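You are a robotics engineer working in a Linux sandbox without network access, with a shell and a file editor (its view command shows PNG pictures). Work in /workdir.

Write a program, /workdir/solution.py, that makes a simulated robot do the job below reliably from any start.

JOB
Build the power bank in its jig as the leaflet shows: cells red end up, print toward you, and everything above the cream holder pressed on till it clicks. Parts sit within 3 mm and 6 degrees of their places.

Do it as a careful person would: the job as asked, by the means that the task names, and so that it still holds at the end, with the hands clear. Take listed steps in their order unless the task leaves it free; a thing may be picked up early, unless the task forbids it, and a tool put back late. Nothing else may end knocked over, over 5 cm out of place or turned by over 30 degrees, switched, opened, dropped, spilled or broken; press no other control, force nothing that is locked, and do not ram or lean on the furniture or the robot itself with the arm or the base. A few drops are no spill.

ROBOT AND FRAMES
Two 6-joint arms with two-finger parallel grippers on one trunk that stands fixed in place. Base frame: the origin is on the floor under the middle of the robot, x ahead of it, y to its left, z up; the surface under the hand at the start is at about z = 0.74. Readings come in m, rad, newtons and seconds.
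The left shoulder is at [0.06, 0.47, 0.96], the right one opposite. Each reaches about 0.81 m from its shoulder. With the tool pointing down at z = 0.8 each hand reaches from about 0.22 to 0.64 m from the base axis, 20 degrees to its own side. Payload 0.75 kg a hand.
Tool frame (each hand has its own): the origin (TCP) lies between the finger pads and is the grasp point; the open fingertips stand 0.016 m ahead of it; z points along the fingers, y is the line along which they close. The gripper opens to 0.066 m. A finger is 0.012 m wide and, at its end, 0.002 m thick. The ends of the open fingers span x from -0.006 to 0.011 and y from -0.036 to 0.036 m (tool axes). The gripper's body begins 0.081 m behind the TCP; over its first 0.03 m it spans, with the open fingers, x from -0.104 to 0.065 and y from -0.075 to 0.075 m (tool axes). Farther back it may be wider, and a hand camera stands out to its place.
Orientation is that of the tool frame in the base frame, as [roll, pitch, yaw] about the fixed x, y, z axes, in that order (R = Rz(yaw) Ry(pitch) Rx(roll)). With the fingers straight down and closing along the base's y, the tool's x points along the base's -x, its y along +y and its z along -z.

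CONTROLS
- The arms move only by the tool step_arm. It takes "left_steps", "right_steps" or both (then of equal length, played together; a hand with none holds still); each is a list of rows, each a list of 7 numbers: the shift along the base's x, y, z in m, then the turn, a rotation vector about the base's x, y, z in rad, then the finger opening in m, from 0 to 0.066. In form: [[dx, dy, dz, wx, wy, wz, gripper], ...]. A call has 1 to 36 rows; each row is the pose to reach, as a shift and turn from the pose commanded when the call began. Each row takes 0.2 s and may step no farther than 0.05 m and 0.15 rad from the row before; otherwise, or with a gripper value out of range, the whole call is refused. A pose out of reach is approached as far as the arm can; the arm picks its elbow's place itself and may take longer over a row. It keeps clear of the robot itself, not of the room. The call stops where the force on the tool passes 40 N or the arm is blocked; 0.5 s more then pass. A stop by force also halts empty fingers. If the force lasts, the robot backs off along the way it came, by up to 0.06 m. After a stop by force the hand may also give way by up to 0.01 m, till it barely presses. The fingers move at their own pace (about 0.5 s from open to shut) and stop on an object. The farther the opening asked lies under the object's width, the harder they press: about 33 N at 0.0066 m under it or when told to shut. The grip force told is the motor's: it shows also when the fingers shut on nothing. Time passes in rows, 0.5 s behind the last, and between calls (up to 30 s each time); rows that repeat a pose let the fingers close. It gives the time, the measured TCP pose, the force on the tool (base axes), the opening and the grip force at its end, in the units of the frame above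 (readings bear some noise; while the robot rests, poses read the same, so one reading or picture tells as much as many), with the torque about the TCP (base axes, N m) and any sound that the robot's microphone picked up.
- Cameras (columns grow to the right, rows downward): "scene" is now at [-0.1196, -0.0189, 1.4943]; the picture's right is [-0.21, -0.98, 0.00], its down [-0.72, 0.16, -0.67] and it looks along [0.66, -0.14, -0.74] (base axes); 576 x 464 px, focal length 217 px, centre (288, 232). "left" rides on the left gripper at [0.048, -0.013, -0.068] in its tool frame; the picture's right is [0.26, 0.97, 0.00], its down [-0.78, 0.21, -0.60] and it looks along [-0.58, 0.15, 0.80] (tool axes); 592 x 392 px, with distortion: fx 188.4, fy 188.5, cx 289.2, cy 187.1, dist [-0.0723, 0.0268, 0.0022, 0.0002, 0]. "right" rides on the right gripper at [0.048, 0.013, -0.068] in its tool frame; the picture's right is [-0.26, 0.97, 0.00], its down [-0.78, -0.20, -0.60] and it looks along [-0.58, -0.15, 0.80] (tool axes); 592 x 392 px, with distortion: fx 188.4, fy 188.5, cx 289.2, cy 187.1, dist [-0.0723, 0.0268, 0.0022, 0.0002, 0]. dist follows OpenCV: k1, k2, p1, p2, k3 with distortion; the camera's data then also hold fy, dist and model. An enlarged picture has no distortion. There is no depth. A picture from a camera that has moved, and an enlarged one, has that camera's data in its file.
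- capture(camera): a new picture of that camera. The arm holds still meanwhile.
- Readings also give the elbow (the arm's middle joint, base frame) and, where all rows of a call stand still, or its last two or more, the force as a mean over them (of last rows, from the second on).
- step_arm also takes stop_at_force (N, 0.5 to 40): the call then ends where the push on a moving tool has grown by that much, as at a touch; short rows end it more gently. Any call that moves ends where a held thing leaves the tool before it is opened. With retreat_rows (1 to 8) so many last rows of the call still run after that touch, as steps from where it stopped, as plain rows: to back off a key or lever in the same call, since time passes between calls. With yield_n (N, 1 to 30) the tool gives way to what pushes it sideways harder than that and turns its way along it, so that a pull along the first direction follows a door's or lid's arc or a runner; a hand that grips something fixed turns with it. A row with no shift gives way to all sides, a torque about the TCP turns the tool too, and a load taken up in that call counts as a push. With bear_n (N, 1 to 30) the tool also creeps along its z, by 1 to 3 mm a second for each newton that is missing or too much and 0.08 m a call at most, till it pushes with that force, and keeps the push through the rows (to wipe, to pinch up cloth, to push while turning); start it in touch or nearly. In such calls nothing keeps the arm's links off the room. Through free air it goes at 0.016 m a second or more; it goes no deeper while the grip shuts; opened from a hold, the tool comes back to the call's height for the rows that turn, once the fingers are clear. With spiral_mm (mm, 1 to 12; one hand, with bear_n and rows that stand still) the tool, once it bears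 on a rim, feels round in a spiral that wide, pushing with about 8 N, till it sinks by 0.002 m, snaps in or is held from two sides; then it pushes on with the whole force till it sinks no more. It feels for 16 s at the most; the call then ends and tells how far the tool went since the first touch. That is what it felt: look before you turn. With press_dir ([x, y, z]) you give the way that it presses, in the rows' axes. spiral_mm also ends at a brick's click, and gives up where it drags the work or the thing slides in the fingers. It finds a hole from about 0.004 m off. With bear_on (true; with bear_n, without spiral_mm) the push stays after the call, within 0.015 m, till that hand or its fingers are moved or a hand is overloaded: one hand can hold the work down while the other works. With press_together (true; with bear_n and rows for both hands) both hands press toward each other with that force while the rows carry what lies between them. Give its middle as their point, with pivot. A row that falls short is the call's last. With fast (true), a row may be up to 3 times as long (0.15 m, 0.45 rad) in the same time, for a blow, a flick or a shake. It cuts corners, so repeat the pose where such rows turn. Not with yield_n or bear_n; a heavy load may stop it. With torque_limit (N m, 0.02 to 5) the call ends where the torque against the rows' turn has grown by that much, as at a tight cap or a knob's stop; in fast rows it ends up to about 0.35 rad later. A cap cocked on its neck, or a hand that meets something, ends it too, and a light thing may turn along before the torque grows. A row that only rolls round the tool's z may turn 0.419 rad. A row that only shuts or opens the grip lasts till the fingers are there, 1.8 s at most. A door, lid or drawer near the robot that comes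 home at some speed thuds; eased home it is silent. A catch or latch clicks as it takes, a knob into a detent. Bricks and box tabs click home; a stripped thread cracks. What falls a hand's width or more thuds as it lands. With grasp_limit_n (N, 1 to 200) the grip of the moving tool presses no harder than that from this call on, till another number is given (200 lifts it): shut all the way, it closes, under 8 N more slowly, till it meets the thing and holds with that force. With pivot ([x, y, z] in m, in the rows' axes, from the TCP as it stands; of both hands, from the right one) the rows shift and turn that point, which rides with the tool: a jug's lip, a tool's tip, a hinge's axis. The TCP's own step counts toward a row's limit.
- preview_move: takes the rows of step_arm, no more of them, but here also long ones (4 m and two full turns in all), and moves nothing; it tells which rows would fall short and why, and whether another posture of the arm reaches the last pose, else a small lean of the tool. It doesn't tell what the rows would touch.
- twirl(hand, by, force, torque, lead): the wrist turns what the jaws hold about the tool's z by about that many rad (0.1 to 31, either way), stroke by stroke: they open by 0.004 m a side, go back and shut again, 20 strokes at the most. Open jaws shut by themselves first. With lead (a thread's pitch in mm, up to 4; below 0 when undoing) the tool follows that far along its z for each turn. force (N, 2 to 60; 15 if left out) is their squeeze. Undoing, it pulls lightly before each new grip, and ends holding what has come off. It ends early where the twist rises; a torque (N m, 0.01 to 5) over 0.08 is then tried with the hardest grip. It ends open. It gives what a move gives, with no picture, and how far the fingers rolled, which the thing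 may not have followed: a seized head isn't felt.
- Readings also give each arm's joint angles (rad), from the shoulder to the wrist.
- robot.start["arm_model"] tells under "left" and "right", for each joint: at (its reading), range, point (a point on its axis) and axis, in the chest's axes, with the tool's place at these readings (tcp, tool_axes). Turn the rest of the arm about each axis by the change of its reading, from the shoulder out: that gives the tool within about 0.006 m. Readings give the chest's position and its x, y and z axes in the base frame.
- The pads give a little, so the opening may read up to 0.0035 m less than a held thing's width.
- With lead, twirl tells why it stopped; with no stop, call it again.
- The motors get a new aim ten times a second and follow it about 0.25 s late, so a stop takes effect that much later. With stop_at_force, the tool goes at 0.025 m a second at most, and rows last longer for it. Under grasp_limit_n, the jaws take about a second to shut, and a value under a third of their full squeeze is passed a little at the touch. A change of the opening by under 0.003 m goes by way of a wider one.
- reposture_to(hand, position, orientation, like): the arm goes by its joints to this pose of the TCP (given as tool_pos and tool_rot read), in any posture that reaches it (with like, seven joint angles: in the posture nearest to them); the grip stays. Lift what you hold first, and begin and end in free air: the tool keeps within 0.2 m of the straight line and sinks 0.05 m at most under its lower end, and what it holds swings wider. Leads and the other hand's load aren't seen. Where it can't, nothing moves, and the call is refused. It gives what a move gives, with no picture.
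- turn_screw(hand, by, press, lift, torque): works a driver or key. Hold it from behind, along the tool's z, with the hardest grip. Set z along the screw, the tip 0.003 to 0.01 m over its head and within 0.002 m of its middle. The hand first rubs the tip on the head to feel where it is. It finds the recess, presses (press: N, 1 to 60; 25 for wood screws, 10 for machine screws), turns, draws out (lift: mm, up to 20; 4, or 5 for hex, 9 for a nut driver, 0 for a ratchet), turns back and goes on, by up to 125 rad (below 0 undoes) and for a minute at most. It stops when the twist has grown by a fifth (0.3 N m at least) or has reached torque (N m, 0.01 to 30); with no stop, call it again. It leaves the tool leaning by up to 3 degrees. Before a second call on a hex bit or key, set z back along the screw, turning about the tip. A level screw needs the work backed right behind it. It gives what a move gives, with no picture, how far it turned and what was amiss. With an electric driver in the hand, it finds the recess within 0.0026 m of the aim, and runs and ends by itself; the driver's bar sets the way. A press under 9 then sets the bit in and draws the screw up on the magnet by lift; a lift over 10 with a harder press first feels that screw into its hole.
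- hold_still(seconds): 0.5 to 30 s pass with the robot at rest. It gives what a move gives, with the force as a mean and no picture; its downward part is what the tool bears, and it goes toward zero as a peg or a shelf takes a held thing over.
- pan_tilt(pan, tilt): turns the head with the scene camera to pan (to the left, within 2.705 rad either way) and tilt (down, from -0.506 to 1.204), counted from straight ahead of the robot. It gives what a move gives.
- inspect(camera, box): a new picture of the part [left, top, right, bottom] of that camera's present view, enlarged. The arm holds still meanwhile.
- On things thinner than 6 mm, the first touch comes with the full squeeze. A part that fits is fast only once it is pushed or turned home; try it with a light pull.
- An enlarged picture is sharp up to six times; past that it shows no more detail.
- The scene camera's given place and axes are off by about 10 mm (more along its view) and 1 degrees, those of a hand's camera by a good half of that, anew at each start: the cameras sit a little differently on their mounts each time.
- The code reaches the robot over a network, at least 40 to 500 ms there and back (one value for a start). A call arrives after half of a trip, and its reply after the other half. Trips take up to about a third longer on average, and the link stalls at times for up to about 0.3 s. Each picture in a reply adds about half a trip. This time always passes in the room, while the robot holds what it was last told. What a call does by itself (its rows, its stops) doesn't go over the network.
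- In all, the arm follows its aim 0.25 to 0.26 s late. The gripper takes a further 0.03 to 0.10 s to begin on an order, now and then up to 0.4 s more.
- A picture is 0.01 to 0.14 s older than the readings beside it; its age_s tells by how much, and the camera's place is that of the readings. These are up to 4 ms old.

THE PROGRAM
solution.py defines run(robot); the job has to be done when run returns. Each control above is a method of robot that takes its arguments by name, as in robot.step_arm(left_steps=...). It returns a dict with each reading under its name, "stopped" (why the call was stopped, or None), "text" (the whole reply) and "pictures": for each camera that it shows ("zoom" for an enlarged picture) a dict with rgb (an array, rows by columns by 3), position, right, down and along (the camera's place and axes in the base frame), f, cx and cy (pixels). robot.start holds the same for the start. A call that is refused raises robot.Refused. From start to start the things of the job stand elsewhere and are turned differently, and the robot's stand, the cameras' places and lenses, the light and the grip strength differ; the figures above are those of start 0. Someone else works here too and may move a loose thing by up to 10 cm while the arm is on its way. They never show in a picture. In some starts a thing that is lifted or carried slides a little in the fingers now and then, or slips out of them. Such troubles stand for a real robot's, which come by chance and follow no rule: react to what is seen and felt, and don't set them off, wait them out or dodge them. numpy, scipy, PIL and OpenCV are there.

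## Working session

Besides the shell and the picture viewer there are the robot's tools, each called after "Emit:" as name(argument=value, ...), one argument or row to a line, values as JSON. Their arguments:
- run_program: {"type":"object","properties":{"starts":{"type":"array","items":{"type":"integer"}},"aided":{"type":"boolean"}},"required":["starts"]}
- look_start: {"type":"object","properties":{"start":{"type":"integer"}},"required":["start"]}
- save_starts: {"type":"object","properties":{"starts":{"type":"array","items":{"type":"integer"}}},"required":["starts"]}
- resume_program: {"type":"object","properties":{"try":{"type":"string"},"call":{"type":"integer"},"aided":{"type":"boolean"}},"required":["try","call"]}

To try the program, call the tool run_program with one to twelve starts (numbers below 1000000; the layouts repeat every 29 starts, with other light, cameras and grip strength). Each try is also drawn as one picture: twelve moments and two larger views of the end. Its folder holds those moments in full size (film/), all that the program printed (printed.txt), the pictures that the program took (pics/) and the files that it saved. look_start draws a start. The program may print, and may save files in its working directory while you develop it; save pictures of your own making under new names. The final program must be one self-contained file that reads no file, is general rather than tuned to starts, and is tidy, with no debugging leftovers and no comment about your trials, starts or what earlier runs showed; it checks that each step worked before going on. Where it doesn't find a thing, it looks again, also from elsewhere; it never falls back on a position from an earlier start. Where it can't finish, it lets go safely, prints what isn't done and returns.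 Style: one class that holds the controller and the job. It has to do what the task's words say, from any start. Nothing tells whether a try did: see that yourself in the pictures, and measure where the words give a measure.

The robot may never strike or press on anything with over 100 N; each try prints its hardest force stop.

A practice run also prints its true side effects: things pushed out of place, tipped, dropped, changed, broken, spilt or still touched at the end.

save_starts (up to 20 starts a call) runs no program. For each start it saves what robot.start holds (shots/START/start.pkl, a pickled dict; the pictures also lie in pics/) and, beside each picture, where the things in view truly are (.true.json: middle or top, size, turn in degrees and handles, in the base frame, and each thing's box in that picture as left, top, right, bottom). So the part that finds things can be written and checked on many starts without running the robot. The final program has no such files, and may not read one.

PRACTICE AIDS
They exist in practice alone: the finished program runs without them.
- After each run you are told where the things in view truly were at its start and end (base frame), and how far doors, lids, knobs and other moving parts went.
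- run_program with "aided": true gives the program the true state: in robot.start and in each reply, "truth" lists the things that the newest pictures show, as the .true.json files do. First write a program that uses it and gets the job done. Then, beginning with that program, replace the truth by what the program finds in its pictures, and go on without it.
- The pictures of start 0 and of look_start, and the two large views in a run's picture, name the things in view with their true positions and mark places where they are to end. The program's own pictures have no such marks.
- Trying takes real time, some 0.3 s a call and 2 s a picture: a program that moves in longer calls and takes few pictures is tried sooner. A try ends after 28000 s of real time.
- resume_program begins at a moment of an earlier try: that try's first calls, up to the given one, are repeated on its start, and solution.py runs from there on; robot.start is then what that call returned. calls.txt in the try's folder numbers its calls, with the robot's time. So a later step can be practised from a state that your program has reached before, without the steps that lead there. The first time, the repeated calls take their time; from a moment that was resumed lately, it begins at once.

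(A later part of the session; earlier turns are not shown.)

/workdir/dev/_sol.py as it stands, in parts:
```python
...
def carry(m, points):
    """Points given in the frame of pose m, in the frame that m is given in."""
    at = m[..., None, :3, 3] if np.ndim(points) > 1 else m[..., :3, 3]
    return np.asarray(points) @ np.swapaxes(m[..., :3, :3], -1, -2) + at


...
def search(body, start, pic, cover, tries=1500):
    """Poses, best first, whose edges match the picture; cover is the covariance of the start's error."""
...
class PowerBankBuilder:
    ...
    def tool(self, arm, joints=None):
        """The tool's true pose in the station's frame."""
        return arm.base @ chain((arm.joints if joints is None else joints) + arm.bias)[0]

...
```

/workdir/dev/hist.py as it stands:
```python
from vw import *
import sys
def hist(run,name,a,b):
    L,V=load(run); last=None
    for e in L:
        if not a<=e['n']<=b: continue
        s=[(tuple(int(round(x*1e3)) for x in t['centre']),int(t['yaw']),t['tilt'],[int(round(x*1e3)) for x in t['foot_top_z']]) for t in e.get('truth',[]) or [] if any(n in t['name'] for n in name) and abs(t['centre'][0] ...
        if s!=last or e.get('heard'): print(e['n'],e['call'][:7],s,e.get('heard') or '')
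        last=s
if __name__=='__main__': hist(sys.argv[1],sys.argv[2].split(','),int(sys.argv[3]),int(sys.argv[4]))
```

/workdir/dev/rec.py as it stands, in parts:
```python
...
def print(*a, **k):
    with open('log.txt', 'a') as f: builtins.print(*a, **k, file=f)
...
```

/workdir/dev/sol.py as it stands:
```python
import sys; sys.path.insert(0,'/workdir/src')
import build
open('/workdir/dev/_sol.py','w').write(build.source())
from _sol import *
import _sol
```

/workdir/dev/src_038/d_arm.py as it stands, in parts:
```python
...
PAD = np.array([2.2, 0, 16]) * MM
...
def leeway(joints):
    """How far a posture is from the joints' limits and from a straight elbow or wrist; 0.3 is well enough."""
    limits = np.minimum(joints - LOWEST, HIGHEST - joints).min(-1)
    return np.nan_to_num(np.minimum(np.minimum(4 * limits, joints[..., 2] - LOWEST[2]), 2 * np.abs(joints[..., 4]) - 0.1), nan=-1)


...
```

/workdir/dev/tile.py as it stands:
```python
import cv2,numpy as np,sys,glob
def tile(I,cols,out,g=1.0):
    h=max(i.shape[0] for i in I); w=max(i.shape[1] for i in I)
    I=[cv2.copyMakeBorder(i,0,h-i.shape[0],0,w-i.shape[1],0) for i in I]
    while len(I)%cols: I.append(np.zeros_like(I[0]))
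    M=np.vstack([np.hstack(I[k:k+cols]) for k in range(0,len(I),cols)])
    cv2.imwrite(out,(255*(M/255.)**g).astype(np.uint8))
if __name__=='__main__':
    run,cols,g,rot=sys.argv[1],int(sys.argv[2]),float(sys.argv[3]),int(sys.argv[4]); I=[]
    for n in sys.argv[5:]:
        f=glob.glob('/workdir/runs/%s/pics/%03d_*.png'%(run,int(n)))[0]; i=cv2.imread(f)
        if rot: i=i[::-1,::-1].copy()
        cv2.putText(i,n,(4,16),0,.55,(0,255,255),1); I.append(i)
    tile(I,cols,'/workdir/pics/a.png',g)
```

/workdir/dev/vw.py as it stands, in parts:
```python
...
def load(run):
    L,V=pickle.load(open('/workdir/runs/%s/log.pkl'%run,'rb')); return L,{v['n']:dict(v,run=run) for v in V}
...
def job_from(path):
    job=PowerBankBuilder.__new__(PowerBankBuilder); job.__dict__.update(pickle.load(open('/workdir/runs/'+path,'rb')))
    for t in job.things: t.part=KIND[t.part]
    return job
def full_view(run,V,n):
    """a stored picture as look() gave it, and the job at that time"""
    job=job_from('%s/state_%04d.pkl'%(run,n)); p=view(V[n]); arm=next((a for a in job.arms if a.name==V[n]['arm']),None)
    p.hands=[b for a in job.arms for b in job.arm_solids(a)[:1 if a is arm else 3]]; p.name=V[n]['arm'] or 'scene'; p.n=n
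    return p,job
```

```bash
cd /workdir/dev; ./py hist.py 038_start32 lid,shell,board,plug,display 1140 1260 | cut -c1-250
```

```text
1140 step_ar [((622, -65, 827), -90, 0, [814, 839]), ((622, -89, 832), -90, 0, [824, 839]), ((622, -65, 796), -90, 0, [752, 840]), ((622, -65, 845), -90, 0, [834, 856])] 
1143 step_ar [((622, -65, 827), -90, 0, [814, 839]), ((622, -89, 832), -90, 0, [824, 840]), ((622, -65, 796), -90, 0, [752, 840]), ((622, -65, 845), -90, 0, [834, 856])] 
1144 step_ar [((622, -65, 827), -90, 0, [814, 839]), ((622, -89, 832), -90, 0, [824, 839]), ((622, -65, 796), -90, 0, [752, 840]), ((622, -65, 845), -90, 0, [834, 856])] 
1145 step_ar [((622, -66, 827), -90, 0, [814, 839]), ((622, -90, 832), -90, 0, [824, 839]), ((622, -66, 796), -90, 0, [752, 840]), ((622, -66, 845), -90, 0, [834, 856])] 
1148 step_ar [((622, -65, 827), -90, 0, [814, 839]), ((622, -89, 832), -90, 0, [824, 840]), ((622, -65, 796), -90, 0, [752, 840]), ((622, -65, 845), -90, 0, [834, 856])] 
1149 step_ar [((622, -65, 827), -90, 0, [814, 839]), ((622, -89, 832), -90, 0, [824, 839]), ((622, -65, 796), -90, 0, [752, 840]), ((622, -65, 845), -90, 0, [834, 856])] 
1150 step_ar [((622, -66, 827), -90, 0, [814, 839]), ((622, -90, 832), -90, 0, [824, 839]), ((622, -66, 796), -90, 0, [752, 840]), ((622, -66, 845), -90, 0, [834, 856])] 
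1155 step_ar [((622, -65, 828), -90, 4, [813, 844]), ((622, -90, 832), -90, 3, [824, 840]), ((622, -66, 796), -90, 0, [752, 840]), ((622, -66, 845), -90, 0, [834, 856])] pop
1156 inspect [((622, -65, 828), -90, 4, [813, 844]), ((622, -90, 832), -90, 3, [823, 840]), ((622, -66, 796), -90, 0, [752, 840]), ((622, -66, 845), -90, 0, [834, 856])] 
1157 inspect [((622, -65, 828), -90, 4, [813, 844]), ((622, -90, 832), -90, 4, [823, 840]), ((622, -66, 796), -90, 0, [752, 840]), ((622, -66, 845), -90, 0, [834, 856])] 
1160 step_ar [((619, -69, 833), -88, 6, [816, 850]), ((619, -93, 836), -89, 4, [827, 845]), ((620, -67, 801), -89, 4, [752, 849]), ((618, -70, 850), -89, 4, [834, 865])] pop
1161 repostu [((585, -47, 832), -83, 0, [819, 844]), ((588, -71, 836), -83, 0, [828, 844]), ((585, -47, 800), -83, 0, [756, 844]), ((585, -47, 849), -83, 0, [838, 860])] 
1175 step_ar [((585, -47, 832), -83, 0, [819, 844]), ((589, -71, 836), -83, 0, [828, 844]), ((585, -47, 800), -83, 0, [756, 844]), ((585, -47, 849), -83, 0, [838, 860])] 
1176 step_ar [((585, -47, 832), -83, 0, [819, 844]), ((588, -71, 836), -83, 0, [828, 844]), ((585, -48, 800), -83, 0, [756, 844]), ((585, -48, 849), -83, 0, [838, 860])] 
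1177 step_ar [((585, -47, 832), -83, 0, [819, 844]), ((588, -71, 836), -83, 0, [828, 844]), ((585, -48, 800), -83, 0, [755, 844]), ((585, -48, 849), -83, 0, [838, 860])] 
1179 step_ar [((585, -47, 832), -83, 0, [819, 844]), ((588, -71, 836), -84, 0, [828, 844]), ((585, -48, 800), -83, 0, [756, 844]), ((585, -48, 849), -83, 0, [838, 860])] 
1182 step_ar [((585, -47, 832), -83, 0, [819, 844]), ((588, -71, 836), -84, 0, [828, 844]), ((585, -48, 800), -83, 0, [756, 844]), ((584, -48, 849), -83, 0, [838, 860])] 
1183 step_ar [((585, -47, 832), -83, 0, [819, 844]), ((588, -71, 836), -84, 0, [828, 844]), ((585, -48, 800), -83, 0, [756, 844]), ((585, -48, 849), -83, 0, [838, 860])] 
1195 step_ar [((585, -47, 831), -83, 0, [819, 844]), ((588, -71, 836), -84, 0, [828, 844]), ((585, -48, 800), -83, 0, [756, 844]), ((585, -48, 849), -83, 0, [838, 860])] 
1196 step_ar [((585, -48, 832), -83, 0, [819, 844]), ((588, -72, 836), -84, 0, [828, 844]), ((585, -48, 800), -84, 0, [756, 844]), ((585, -48, 849), -84, 0, [838, 860])] 
1197 step_ar [((584, -48, 832), -83, 0, [819, 844]), ((587, -72, 836), -84, 0, [828, 844]), ((585, -48, 800), -84, 0, [756, 844]), ((584, -48, 849), -84, 0, [838, 860])] 
1198 step_ar [((585, -48, 832), -83, 0, [819, 844]), ((588, -72, 836), -84, 0, [828, 844]), ((585, -48, 800), -84, 0, [756, 844]), ((585, -48, 849), -84, 0, [838, 860])] 
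1205 step_ar [((586, -48, 832), -83, 1, [819, 845]), ((589, -72, 836), -84, 1, [828, 844]), ((585, -48, 800), -84, 1, [755, 845]), ((586, -48, 849), -84, 1, [837, 861])] 
1206 step_ar [((586, -48, 832), -83, 1, [819, 845]), ((589, -72, 836), -84, 1, [828, 844]), ((585, -48, 800), -84, 1, [755, 844]), ((586, -48, 849), -84, 1, [837, 861])] 
1207 step_ar [((586, -48, 832), -83, 1, [819, 845]), ((589, -72, 836), -84, 1, [828, 844]), ((586, -48, 800), -84, 1, [755, 845]), ((586, -48, 849), -84, 1, [837, 861])] 
1209 step_ar [((587, -48, 832), -83, 1, [819, 845]), ((590, -72, 836), -84, 1, [828, 844]), ((586, -48, 800), -84, 1, [755, 846]), ((587, -48, 849), -84, 1, [837, 862])] 
1210 step_ar [((587, -48, 832), -83, 2, [818, 845]), ((591, -72, 836), -84, 2, [828, 844]), ((587, -48, 800), -84, 2, [754, 846]), ((588, -48, 849), -84, 2, [837, 862])] 
1211 step_ar [((588, -48, 832), -83, 2, [818, 845]), ((591, -72, 836), -84, 2, [828, 844]), ((587, -48, 800), -84, 2, [754, 846]), ((588, -48, 849), -84, 2, [837, 862])] 
1212 step_ar [((588, -47, 832), -83, 2, [818, 845]), ((591, -71, 836), -84, 2, [828, 844]), ((587, -47, 800), -84, 2, [755, 846]), ((588, -48, 849), -84, 2, [837, 862])] 
1213 step_ar [((587, -47, 832), -83, 1, [818, 845]), ((591, -71, 836), -84, 1, [828, 844]), ((587, -47, 800), -84, 1, [755, 846]), ((588, -48, 849), -84, 1, [837, 862])] 
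1214 step_ar [((587, -47, 832), -83, 1, [819, 845]), ((591, -71, 836), -84, 1, [828, 844]), ((587, -47, 800), -84, 1, [755, 845]), ((588, -47, 849), -83, 1, [837, 861])] 
1215 step_ar [((587, -46, 832), -83, 1, [819, 845]), ((590, -70, 836), -84, 1, [828, 844]), ((587, -46, 800), -83, 1, [755, 845]), ((588, -47, 849), -83, 1, [837, 861])] 
1216 step_ar [((587, -46, 832), -83, 1, [819, 845]), ((590, -70, 836), -84, 1, [828, 844]), ((587, -46, 800), -83, 1, [755, 845]), ((587, -46, 849), -83, 1, [837, 861])] 
1217 step_ar [((587, -46, 832), -83, 0, [819, 844]), ((590, -70, 836), -84, 0, [828, 844]), ((587, -46, 800), -83, 0, [755, 844]), ((587, -46, 849), -83, 0, [837, 860])] 
1218 step_ar [((587, -45, 831), -83, 0, [819, 844]), ((590, -69, 836), -84, 0, [828, 844]), ((586, -46, 800), -84, 0, [756, 844]), ((587, -46, 849), -84, 0, [838, 860])] 
1219 step_ar [((587, -45, 831), -83, 0, [819, 844]), ((590, -69, 836), -84, 0, [828, 844]), ((586, -46, 800), -84, 0, [755, 844]), ((587, -46, 849), -84, 0, [838, 860])] 
1220 step_ar [((586, -45, 832), -83, 0, [819, 844]), ((589, -69, 836), -84, 0, [828, 844]), ((586, -46, 800), -84, 0, [756, 844]), ((586, -46, 849), -84, 0, [838, 860])] 
1237 step_ar [((586, -46, 832), -83, 0, [819, 844]), ((589, -70, 836), -84, 0, [828, 844]), ((586, -46, 800), -84, 0, [756, 844]), ((586, -46, 849), -84, 0, [838, 860])] 
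1238 step_ar [((585, -46, 832), -83, 0, [819, 844]), ((588, -70, 836), -84, 0, [828, 844]), ((586, -46, 800), -84, 0, [756, 844]), ((585, -46, 849), -84, 0, [838, 860])] 
1239 step_ar [((586, -46, 832), -83, 0, [819, 844]), ((588, -70, 836), -84, 0, [828, 844]), ((586, -46, 800), -84, 0, [756, 844]), ((585, -46, 849), -84, 0, [838, 860])] 
1240 step_ar [((586, -46, 832), -83, 0, [819, 844]), ((589, -70, 836), -84, 0, [828, 844]), ((586, -46, 800), -84, 0, [756, 844]), ((586, -46, 849), -84, 0, [838, 860])] 
```

```bash
cd /workdir/dev; cat ../src/d_arm.py; cat > /tmp/a.py <<'E'
from vw import *
import glob,re
for k in (32,29,34,36,40,41,43,44,45,46):
    run='038_start%d'%k
    txt=open('/workdir/runs/%s/log.txt'%run).read()
    txt=txt[txt.index('== plug [-17'):]
    m=re.search(r'alight (\d+)',txt[txt.index('lowest'):]); n=int(m[1])
    L,V=load(run); nn=max(v for v in V if v<n)
    job=job_from('%s/state_%04d.pkl'%(run,nn)); arm=job.arms[0]
    T=job.tool(arm); print(k,nn,arm.joints,'leeway %.2f'%leeway(arm.joints),'z',T[:3,2],'x',T[:3,0],'pad',carry(arm.grasp,PAD)*1e3 if arm.held else None, 'w',arm.grip_width)
E
./py /tmp/a.py
```

```text
# ---------------------------------------------------------------- arms and hands
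# Joint angles are kept as the right arm counts them; the left arm's readings are mirrored.

AXES = (Z, Y, Y, Z, Y, Z)
LINKS = np.array([(0, 0, 0), (0.05955, 0, 0.3), (0, 0, 0.3), (0, 0, 0), (0, 0, 0), (0, 0, 0.1997)])
LOWEST = np.array([-3.054, -1.815, 0.197, -3.054, -1.833, -3.054])
HIGHEST = np.array([3.054, 1.222, 3.107, 3.054, 2.199, 3.054])
READ = [0, 1, 3, 4, 5, 6]
STIFFNESS = np.array([43, 265, 227, 10, 37, 10.4])
# How far a joint's aim must lead it, in rad: for the weight that it bears (per N m), and for friction.
SAG = np.array([0, 3.15, 2.3, 17, 12, 30]) * 1e-3
DRAG = np.array([3.5, 4, 8, 3.5, 2, 4]) * 1e-3
LOADED_DRAG = np.array([0, 1.25, 0, 0, 0, 0]) * 1e-3
WIDEST = 0.066
MOUNT = pose(Rotation.from_matrix([[-0.2557, -0.776, -0.5766], [0.9668, -0.2052, -0.1526], [0, -0.5964, 0.8027]]).as_matrix(), (0.0475, 0.0127, -0.068))
PAD = np.array([2.2, 0, 16]) * MM
TIP_EDGES = np.array([(-2.8, 0, 16), (7.1, 0, 16), (2.2, -2, 16), (2.2, 2, 16)]) * MM
# Sections of a finger (y counts outward from the gap) and of the hand behind it: z, x and y spans.
FINGER = (((16, (-2.8, 7.1), (0, 2)), (-40, (-22.6, 17.8), (5.7, 26.6))),
          ((-40, (-24, 24), (5.7, 29)), (-81, (-32, 33), (5.7, 40))))
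PALM = (((-81, (-22, 33), (-75, 75)), (-110, (-22, 33), (-75, 75))),
        ((-85, (-104, -22), (-25, 25)), (-135, (-104, -22), (-25, 25))),
        ((-62, (40, 65), (-26, 26)), (-90, (33, 65), (-26, 26))),
        ((-110, (-38, 38), (-40, 40)), (-230, (-35, 35), (-35, 35))))


def chain(joints):
    """The tool's pose, and each joint's axis and a point on it, in the shoulder's frame."""
    rot, at = np.broadcast_to(np.eye(3), joints.shape[:-1] + (3, 3)), np.zeros(joints.shape[:-1] + (3,))
    axes, points = [], []
    for angle, axis, link in zip(np.moveaxis(joints, -1, 0), AXES, LINKS):
        axes.append(rot @ axis)
        points.append(at)
        rot = rot @ turn(np.multiply.outer(angle, axis))
        at = at + rot @ link
    return pose(rot, at), np.stack(axes, -2), np.stack(points, -2)


def jacobian(joints, point=(0, 0, 0)):
    """How a point of the tool shifts and turns with each joint."""
    tool, axes, points = chain(joints)
    return np.vstack([np.cross(axes, carry(tool, point) - points).T, axes.T])


def weight_torques(joints):
    tool, axes, points = chain(joints)
    loads = ((2, 0.8, 0.7 * points[2]), (3, 0.75, 0.45 * points[2] + 0.55 * points[3]), (6, 0.7, carry(tool, [-0.012, 0, -0.11])))
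    return sum(9.81 * mass * (np.cross(centre - points, -Z) * axes).sum(1) * (np.arange(6) < bearers) for bearers, mass, centre in loads)


def joint_solutions(tool):
    """Both wrist postures that give a tool pose in the shoulder's frame; NaN where it is too far."""
    wrist = tool[..., :3, 3] - LINKS[5, 2] * tool[..., :3, 2]
    upper, fore, kink = np.linalg.norm(LINKS[1]), LINKS[2, 2], np.arctan2(LINKS[1, 0], LINKS[1, 2])
    cosine = (np.square(wrist).sum(-1) - upper ** 2 - fore ** 2) / (2 * upper * fore)
    bend = np.arccos(np.clip(cosine, -1, 1))
    swing = np.arctan2(wrist[..., 1], wrist[..., 0])
    lean = np.arctan2(np.hypot(wrist[..., 0], wrist[..., 1]), wrist[..., 2]) - np.arctan2(fore * np.sin(bend), upper + fore * np.cos(bend))
    rest = turn(np.multiply.outer(-lean - bend, Y)) @ turn(np.multiply.outer(-swing, Z)) @ tool[..., :3, :3]
    both = [np.stack([swing, lean - kink, bend + kink, np.arctan2(s * rest[..., 1, 2], s * rest[..., 0, 2]),
                      s * np.arccos(np.clip(rest[..., 2, 2], -1, 1)), np.arctan2(s * rest[..., 2, 1], -s * rest[..., 2, 0])], -1) for s in (1, -1)]
    return np.where((cosine < 1)[..., None, None], np.stack(both, -2), np.nan)


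def leeway(joints):
    """How far a posture is from the joints' limits and from a straight elbow or wrist; 0.3 is well enough."""
    limits = np.minimum(joints - LOWEST, HIGHEST - joints).min(-1)
    return np.nan_to_num(np.minimum(np.minimum(4 * limits, joints[..., 2] - LOWEST[2]), 2 * np.abs(joints[..., 4]) - 0.1), nan=-1)


def joints_for(tool, counted, shift, angle):
    """The joint angles that agree best with a read tool pose and with the coarser joint readings."""
    weight = np.linalg.inv(spread(shift, angle))
    rows = jacobian(counted)
    return counted + np.linalg.solve(rows.T @ weight @ rows + np.eye(6) / 0.0007 ** 2, rows.T @ weight @ offset(chain(counted)[0], tool))


def section_solid(sections, side=1, gap=0.0):
    return solid([(x, side * (y + gap), z) for z, xs, ys in sections for x in xs for y in ys], None, 0.5)


def fingers_shape(width):
    """The fingers at an opening, with the edges that the hand's own camera sees."""
    gap, pieces = width / MM / 2, []
    for side in (-1, 1):
        pieces += [section_solid(sections, side, gap) for sections in FINGER]
        back, front, outer = (np.array(ends) * [1, side, 1] + side * gap * Y for ends in (
            [(-2.8, -0.1, 16), (-19.1, 4.45, -30)], [(7.15, 0, 16), (15.75, 4.95, -30)], [(7, 1.95, 16), (16.15, 22.2, -30)]))
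        inside, top = unit([0, -side, -0.1]), unit([1, 0, 0.3])
        pieces += [line(*back, inside, unit([-1, 0, 0.25])), line(*front, inside, top),
                   line(*outer, top, unit([0, side, 0.35])), line(back[0], front[0], inside, Z)]
    return shape(pieces)


def skin(sections, first, last):
    """Points on a solid's front and sides, from first to last mm apart, each with the margin it needs."""
    near, far = (np.array([z, *xs, *ys], float) for z, xs, ys in sections)
    rows, along = [], 0.0
    while along < 1.001:
        z, x0, x1, y0, y1 = near + along * (far - near)
        step = first + along * (last - first)
        xs, ys = np.linspace(x0, x1, count(x1 - x0 + step, step)), np.linspace(y0, y1, count(y1 - y0 + step, step))
        rows += [(x, y, z, min(0.3 * (step - 2.5) + 0.035 * max(-z - 10, 0), 8.3)) for x in xs for y in ys if along == 0 or x in (x0, x1) or y in (y0, y1)]
        along += step / (near[0] - far[0])
    return np.array(rows) * MM


def fingertip_poses(points, way, tilt, roll):
    """Tool poses that lean by tilt toward a bearing, with the shut fingers' lowest edge at the points; and that edge."""
    rot = turn(np.outer(way, Z)) @ turn(np.outer(np.pi - tilt, Y)) @ turn(np.outer(roll, Z))
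    tips = TIP_EDGES[(rot[:, 2] @ TIP_EDGES.T).argmin(1)]
    return pose(rot, points - (rot @ tips[..., None])[..., 0]), tips


PALM_SHAPE = shape([section_solid(sections) for sections in PALM])
WRIST_SHAPE = shape(box(130, 130, (-280, -140), None)[-1:])
FOREARM_SHAPE = shape(box(80, 80, (-40, 330), None)[-1:])
FINGER_SKIN = np.vstack([skin(FINGER[0], 2.5, 10), skin(FINGER[1], 16, 20)])
PALM_SKIN = np.vstack([skin(sections, step, step) for sections, step in zip(PALM, (20, 20, 14, 30))])
SKIN = np.vstack([FINGER_SKIN, FINGER_SKIN * [1, -1, 1, 1], PALM_SKIN])
SWAY = np.repeat([0.5, -0.5, 0], [len(FINGER_SKIN), len(FINGER_SKIN), len(PALM_SKIN)])


def hand_gaps(tools, widths, solids):
    """How far hands at these poses and openings stay from the solids."""
    local = SKIN[:, :3] + np.multiply.outer(np.multiply.outer(widths, SWAY), Y)
    return (distances(carry(tools, local), solids) - SKIN[:, 3]).min(-1)
32 1138 [ 0.46  1.15  0.46  0.72  1.11 -1.34] leeway 0.26 z [-0.69  0.14 -0.71] x [ 0.72  0.14 -0.68] pad [-0.32 -0.11 14.84] w 0.009000000000000001
29 1320 [ 0.5   1.1   0.57  0.67  1.01 -1.41] leeway 0.37 z [-0.7   0.14 -0.7 ] x [ 0.71  0.14 -0.69] pad [-2.48  0.04 14.94] w 0.009000000000000001
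34 1068 [ 0.78  1.02  0.75 -0.7   0.88 -2.01] leeway 0.55 z [-0.01  0.74 -0.67] x [0.01 0.67 0.74] pad [ 0.43  1.4  14.03] w 0.016
36 1270 [ 0.48  1.06  0.66  0.75  0.95 -1.5 ] leeway 0.47 z [-0.73  0.12 -0.68] x [ 0.69  0.13 -0.72] pad [-1.2   0.24 14.78] w 0.009000000000000001
40 1246 [ 0.85  1.03  0.89 -1.29  0.84 -1.51] leeway 0.69 z [ 0.02  0.91 -0.42] x [-0.    0.42  0.91] pad [ 0.04 -2.12 20.6 ] w 0.016
41 1086 [ 0.78  1.1   0.56 -0.63  1.   -2.15] leeway 0.36 z [ 0.    0.71 -0.7 ] x [-0.    0.7   0.71] pad [ 0.09 -5.47 20.03] w 0.016
43 1466 [ 0.81  1.09  0.59 -0.75  0.96 -2.04] leeway 0.39 z [-0.03  0.73 -0.69] x [0.02 0.69 0.73] pad [ 0.18 -5.66 21.55] w 0.016
44 1279 [ 0.87  1.02  0.92 -1.39  0.82 -1.45] leeway 0.73 z [ 0.01  0.91 -0.41] x [-0.    0.41  0.91] pad [ 0.71 -2.76 20.67] w 0.016
45 1263 [ 0.75  1.07  0.59 -0.51  0.97  0.87] leeway 0.39 z [-0.06  0.67 -0.74] x [ 0.01 -0.74 -0.67] pad [-0.27 -4.21 21.04] w 0.016
46 1137 [ 0.47  1.13  0.5   0.72  1.07 -1.4 ] leeway 0.30 z [-0.68  0.11 -0.72] x [ 0.73  0.14 -0.67] pad [-0.66  0.52 14.18] w 0.009000000000000001
```

```bash
cd /workdir/dev; awk '/^== holder/{f=1} /call 602/{f=0} f' ../runs/038_start42/log.txt | cut -c1-150 | head -70; ./py - <<'E'
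from vw import *
L,V=load('038_start42'); last=None
for e in L:
    for t in e.get('truth',[]) or []:
        if 'holder' in t['name']:
            s=([round(-(t['centre'][1]+.065)*1e3),round((t['centre'][0]-.6225)*1e3),round((t['centre'][2]-.748)*1e3)],t['yaw']+90,t['tilt'])
            if s!=last and e['n']>430: print(e['n'],e['call'],s)
            last=s
E
```

```text
== holder [ 0.  0. 56.] call 437 real 752 owed 0 try 0
   examined holder 1.78 [ 1.5 -6.4  4.7 -5.1 -2.6 -0.9] tilt 0
  chart [1.4 8.2]
  start 8.8 left [-0.   0.  12.5] 0.039799999999999995
   446 far 0.91/404 [ 0.5 -1.1  1.4] [-2. -2. -2.] sd [0.  0.1 0.3] [5. 4. 1.]
   448 near 0.90/391 [-0.4 -0.1  0.2] [ 0. -0.  0.] sd [0.1 0.1 0.2] [4. 3. 1.]
   453 at  [-0.8 -0.1 -0.1] [ 5. -1.  1.] 
   opening 39.0 for 39.8
   456 in hand 0.89/343 [ 2.5 -0.2 -2.1] [ 2. 10. -2.] sd [0.1 0.1 0.2] [4. 3. 1.]
  move left rest 8.2
   460 down  [0.7 0.7 0.5] [ 3. -2.  2.] 
  start 5.2 right [-0.     0.707 12.793] 0.039799999999999995
   467 far 0.24/408 [ 7.9  2.2 -2.8] [-13.  36.   5.] sd [0.8 0.4 0.7] [9. 7. 7.]
Snag: the holder is not where it was.
== holder [ 0.  0. 56.] call 471 real 794 owed 0 try 1
   gone holder -0.36
     scene cream 0.22 [-142. -375.   10.] 1.17 holder
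   doubt holder 1.17 [-136. -403.   -8.] holder 1.11
   examined holder 1.07 [ 0.2 -0.2 -0.   0.2  3.3  0.7] tilt 1
  chart [ 1.4 12.5]
  start 11.0 SHOVE left [ -96.253 -340.628   -2.955 -155.235 -374.809   -2.955] 0.0
   485 shove 0.96/194 [-0.6  0.8  0.1] [ 0. -8. -4.] sd [0.1 0.1 0.3] [6. 4. 2.]
   488 shoved  [-0.2  0.5  0.5] [-2. -6.  5.] 
Snag: the holder was hard to take and has been shoved aside.
== holder [ 0.  0. 56.] call 493 real 848 owed 0 try 2
   examined holder 0.10 [ -5.6 -10.7   2.5 -95.6  65.8 -78.8] tilt 7
Snag: the holder is not where it was.
== holder [ 0.  0. 56.] call 503 real 861 owed 0 try 3
     scene cream 0.12 [-180. -397.   10.] -inf holder
     scene cream 0.12 [-180. -397.   10.] -inf holder
     left cream 0.34 [-179. -404.   10.] 1.13 holder
     left cream 0.07 [-116. -426.   10.] 1.14 holder
   doubt holder 1.14 [-160. -427.   -7.] holder 0.42
   doubt holder 1.13 [-160. -427.   -8.] holder 0.56
     left cream 0.45 [-185. -400.   10.] 1.20 holder
     left cream 0.10 [-119. -414.   10.] 1.21 holder
   doubt holder 1.21 [-160. -427.   -7.] holder 0.74
   doubt holder 1.20 [-160. -427.   -8.] holder 0.27
     left cream 0.11 [-389. -237.   10.] -inf holder
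Snag: no holder is to be seen.
== holder [ 0.  0. 56.] call 698 real 1132 owed 0 try 5
     scene cream 0.12 [-182. -397.   10.] -inf holder
     scene cream 0.12 [-180. -397.   10.] -inf holder
     left cream 0.34 [-180. -404.   10.] 1.06 holder
   doubt holder 1.06 [-161. -426.   -8.] holder 0.55
     right cream 0.19 [-178. -396.   10.] -inf holder
     left cream 0.23 [-174. -392.   10.] 1.03 holder
   doubt holder 1.03 [-161. -427.   -8.] holder 0.75
     left cream 0.49 [-187. -399.   10.] 1.23 holder
   doubt holder 1.23 [-160. -427.   -8.] holder 0.62
     left cream 0.12 [-392. -232.   10.] -inf holder
Snag: no holder is to be seen.
== holder [ 0.  0. 56.] call 793 real 1251 owed 0 try 6
     scene cream 0.12 [-180. -397.   10.] -inf holder
     scene cream 0.13 [-180. -397.   10.] -inf holder
     left cream 0.29 [-181. -403.   10.] 1.02 holder
   doubt holder 1.02 [-160. -426.   -8.] holder 0.85
     right cream 0.11 [-167. -394.   10.] -inf holder
     left cream 0.16 [-165. -394.   10.] 0.26 holder
     left cream 0.47 [-186. -399.   10.] 1.18 holder
   doubt holder 1.18 [-160. -427.   -8.] holder 0.39
     left cream 0.11 [-389. -236.   10.] -inf holder
     left cream 0.09 [  76. -274.   10.] -inf holder
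Snag: no holder is to be seen.
== holder [ 0.  0. 56.] call 886 real 1371 owed 0 try 7
     scene cream 0.12 [-180. -397.   10.] -inf holder
     scene cream 0.12 [-182. -397.   10.] -inf holder
     left cream 0.31 [-180. -403.   10.] 1.06 holder
   doubt holder 1.06 [-160. -427.   -8.] holder 0.65
     left cream 0.49 [-186. -400.   10.] 1.23 holder
454 step_arm ([-336, -13, 17], 0.0, 0)
455 step_arm ([-336, -14, 55], 0.0, 0)
456 inspect ([-336, -13, 56], 0.0, 0)
457 reposture_to ([-207, -144, 130], 53.0, 8)
458 reposture_to ([-184, -329, 24], 105.0, 0)
459 step_arm ([-184, -331, 5], 105.0, 0)
460 step_arm ([-183, -329, 0], 105.0, 0)
466 reposture_to ([-164, -359, 0], 105.0, 0)
467 inspect ([-154, -376, 1], 105.0, 0)
468 step_arm ([-137, -403, 0], 104.0, 0)
488 step_arm ([-160, -426, 0], 136.0, 0)
490 step_arm ([-161, -427, 0], 136.0, 0)
```

```bash
cd /workdir/dev; ./py - <<'E'
from vw import *
L,V=load('038_start42'); print([(n,V[n]['arm']) for n in sorted(V) if 490<n<560])
E
./py lk.py 038_start42 3 0.8 497p 502 514p 517p 520p 524p; cat ../src/c_zcolour.py | sed -n 60,178p
```

```text
[(494, None), (495, None), (496, None), (499, 'right'), (504, None), (505, None), (506, None), (507, None), (508, None), (509, None), (510, None), (511, None), (512, None), (514, 'left'), (516, 'left'), (518, 'left'), (521, 'right'), (523, 'right'), (525, 'right'), (527, 'right'), (530, 'right'), (533, 'left'), (536, 'right'), (538, 'right'), (542, 'left'), (544, 'left'), (547, 'right'), (549, 'right'), (552, 'left'), (555, 'right'), (558, 'left')]
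def halo(part, m, pic):
    """The share of the picture just outside the part's outline that shows some bright thing not accounted for."""
    pixels, depth = project(pic, carry(m, part.points))
    hull = cv2.convexHull(pixels.astype(np.float32))[:, 0]
    ends = np.vstack([hull, hull[:1]])
    lengths = np.r_[0, np.cumsum(np.linalg.norm(np.diff(ends, axis=0), axis=1))]
    rim = np.transpose([np.interp(np.arange(60) / 60 * lengths[-1], lengths, column) for column in ends.T])
    outward = unit((np.roll(rim, -1, 0) - np.roll(rim, 1, 0))[:, ::-1] * [1, -1])
    return float(np.maximum(evidence(pic, rim + outward * (2 + 1.5 * MM * pic.f / depth.mean()))[:, BRIGHT].max(1), 0).mean())


def ground(points):
    """The height of the mat or the table under each point."""
    mat = MAT.corners[0, :, :2]
    return TABLE * ((points[..., :2] < mat.min(0)) | (points[..., :2] > mat.max(0))).any(-1)


def over_jig(part, m):
    return (np.abs(carry(m, part.middle)[:2]) < BASE.size[:2] / 2 + 5 * MM).all()


def laid(part, attitudes, pic, pixels, deck):
    """The part lying in these attitudes with its middle at these pixels, on a deck of some height or else on the ground."""
    points = carry(attitudes, part.points) - carry(attitudes, part.middle)[:, None]
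    middles = ray_to_level(pic, pixels, (deck or TABLE / 2) - points[..., 2].min(1))
    for _ in range(2):
        middles = ray_to_level(pic, pixels, ((deck or ground(middles[:, None] + points)) - points[..., 2]).max(1))
    return shifted(attitudes, middles - carry(attitudes, part.middle))


def apart(part, a, b):
    """The least angle between two poses of a part, given that it looks alike after its turns."""
    return np.arccos(np.clip((((a @ part.turns)[..., :3, :3] * b[..., None, :3, :3]).sum((-1, -2)).max(-1) - 1) / 2, -1, 1))


def blob(grid, colour, size, tried):
    """The strongest patch of a colour and size in a picture's grid, away from the places already tried."""
    pic = grid.pic
    sharp = pic.f / np.median(project(pic, grid.spots[::20, ::20])[1])
    shown = np.maximum(evidence(pic, grid.pixels, grid.like)[..., COLOURS.index(colour)], 0) * grid.near
    blur = cv2.GaussianBlur(shown, (0, 0), 0.1 * size * sharp, borderType=cv2.BORDER_CONSTANT)
    for spot in tried:
        blur[np.linalg.norm(grid.spots - spot, axis=2) < 0.5 * size + 0.01] = 0
    at = np.unravel_index(blur.argmax(), blur.shape)
    return blur[at], pic, grid.pixels[at], grid.spots[at]


def guesses(part, pic, pixel, deck):
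    """Poses of the part, all unlike, that fit the colours about a pixel best."""
    poses, most = laid(part, part.attitudes, pic, pixel, deck), 6 if pic.name == "scene" else 12
    step = part.size.max() / 24 * pic.f / project(pic, poses[0, :3, 3])[1]
    fine = np.moveaxis(np.mgrid[-62:62, -62:62][::-1], 0, -1) / 2 + 0.25
    maps = evidence(pic, pixel + step * fine).reshape(62, 2, 62, 2, -1).mean((1, 3))
    shifts = np.mgrid[-10:11, -10:11].reshape(2, -1).T
    scores, best = np.zeros(len(poses)), np.zeros((len(poses), 2))
    for i, m in enumerate(poses):
        pixels, colours, shares = showing(part, m, pic, False)
        col, row = np.clip(((pixels - pixel) / step + 31).astype(int), 10, 51).T
        table = shares @ maps.take(((row * 62 + col) * len(COLOURS) + colours)[:, None] + shifts @ [1, 62] * len(COLOURS))
        scores[i], best[i] = table.max(), shifts[table.argmax()]
    poses, kept = laid(part, part.attitudes, pic, pixel + step * best, deck), []
    for i in np.argsort(-scores):
        if len(kept) < most and scores[i] > max(0.5 * scores.max(), 0.1) and (apart(part, poses[i], poses[kept]) > 20 * DEG).all():
            kept.append(i)
    return poses[kept]


def judge(part, m, pics, cover):
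    """Fits a rough pose to some pictures in turn, and scores it by their edges and colours."""
    scores, weights = [0], [0.02]
    cover = about(cover, m, carry(m, part.middle))
    for pic in pics:
        found = locate(part.shape, m, pic, cover, 500)
        colour, seen = agreement(part, found.seems, pic)
        if seen > 0.15 and found.seen:
            weights.append(min(seen, 0.6) * (1 if pic.name == "scene" else 2))
            scores.append(found.match + colour / max(seen, 0.6) ** 0.5 - halo(part, found.seems, pic))
            if found.match > 0.4:
                m, cover = found.pose, found.cover + spread(0.3 * MM, 0.01)
                points, sight = carry(m, part.points), pic.pose[:3, 3] - carry(m, part.middle)
                m = shifted(m, sight / sight[2] * max((ground(points) - points[:, 2]).max() - MM, 0))
    score = np.average(scores, weights=weights) - 0.3 * (part.name == "board" and m[2, 2] < 0)
    return Record(part=part, pose=m, cover=cover, score=score, seen=sum(weights), votes=0, seated=False)


def identify(part, pics, pixel):
    """The part's best pose at a pixel of the first picture."""
    cover = spread([0.04 * part.size.max() + MM] * 2 + [3 * MM], [0.08, 0.08, 0.1])
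    heights = np.arange(0.12, 0.02, -MM)
    decks = heights[distances(ray_to_level(pics[0], pixel, heights), pics[0].stack) < 0]
    options = [judge(part, m, pics, cover) for deck in (None, *decks[:1]) for m in guesses(part, pics[0], pixel, deck) if not deck or over_jig(part, m)]
    best = max(options, key=lambda option: option.score, default=Record(part=part, score=-np.inf))
    if options and len(part.turns) == 1:
        options.append(judge(part, best.pose @ HALF_TURN, pics, spread(MM, 0.03)))
    return max(options, key=lambda option: option.score, default=best)


def face_colours(pic, m, points, normals, least=0.6):
    """The colours at points of something at pose m, if the picture shows enough of them well."""
    points, eye = carry(m, points), pic.pose[:3, 3]
    pixels = project(pic, points)[0]
    seen = in_view(pic, pixels) & ((unit(eye - points) @ m[:3, :3] * normals).sum(1) > 0.3) & ~hidden(points, eye, pic.blockers)
    return lookup(pic.smooth, pixels[seen]) + 8 if seen.mean() > least else None


def marked(part, m, pic):
    """1 if the cell's red end, the display's stripe or the shell's print shows where pose m has it, -1 if it plainly does not, else 0."""
    if part is CELL:
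        colours = face_colours(pic, m, *RED_END, 0.12)
        return 0 if colours is None else np.sign(np.percentile(np.log(colours[:, 0] / colours[:, 1]), 85) - 0.25)
    if part is DISPLAY:
        both = [face_colours(pic, each, STRIPE, Z) for each in (m, m @ HALF_TURN)]
        blues = [np.median(np.log(colours[:, 2] / colours[:, 0])) for colours in both if colours is not None]
        return np.sign(blues[0] - blues[1]) if len(blues) == 2 and np.ptp(blues) > 0.25 else 0
    colours = face_colours(pic, m, PRINT, -Y) if part is SHELL else None
    if colours is None:
        return 0
    light = np.log(colours.mean(1))
    return np.sign(np.percentile(np.abs(light[3:] - light[:-3]), 85) - 0.1)
```

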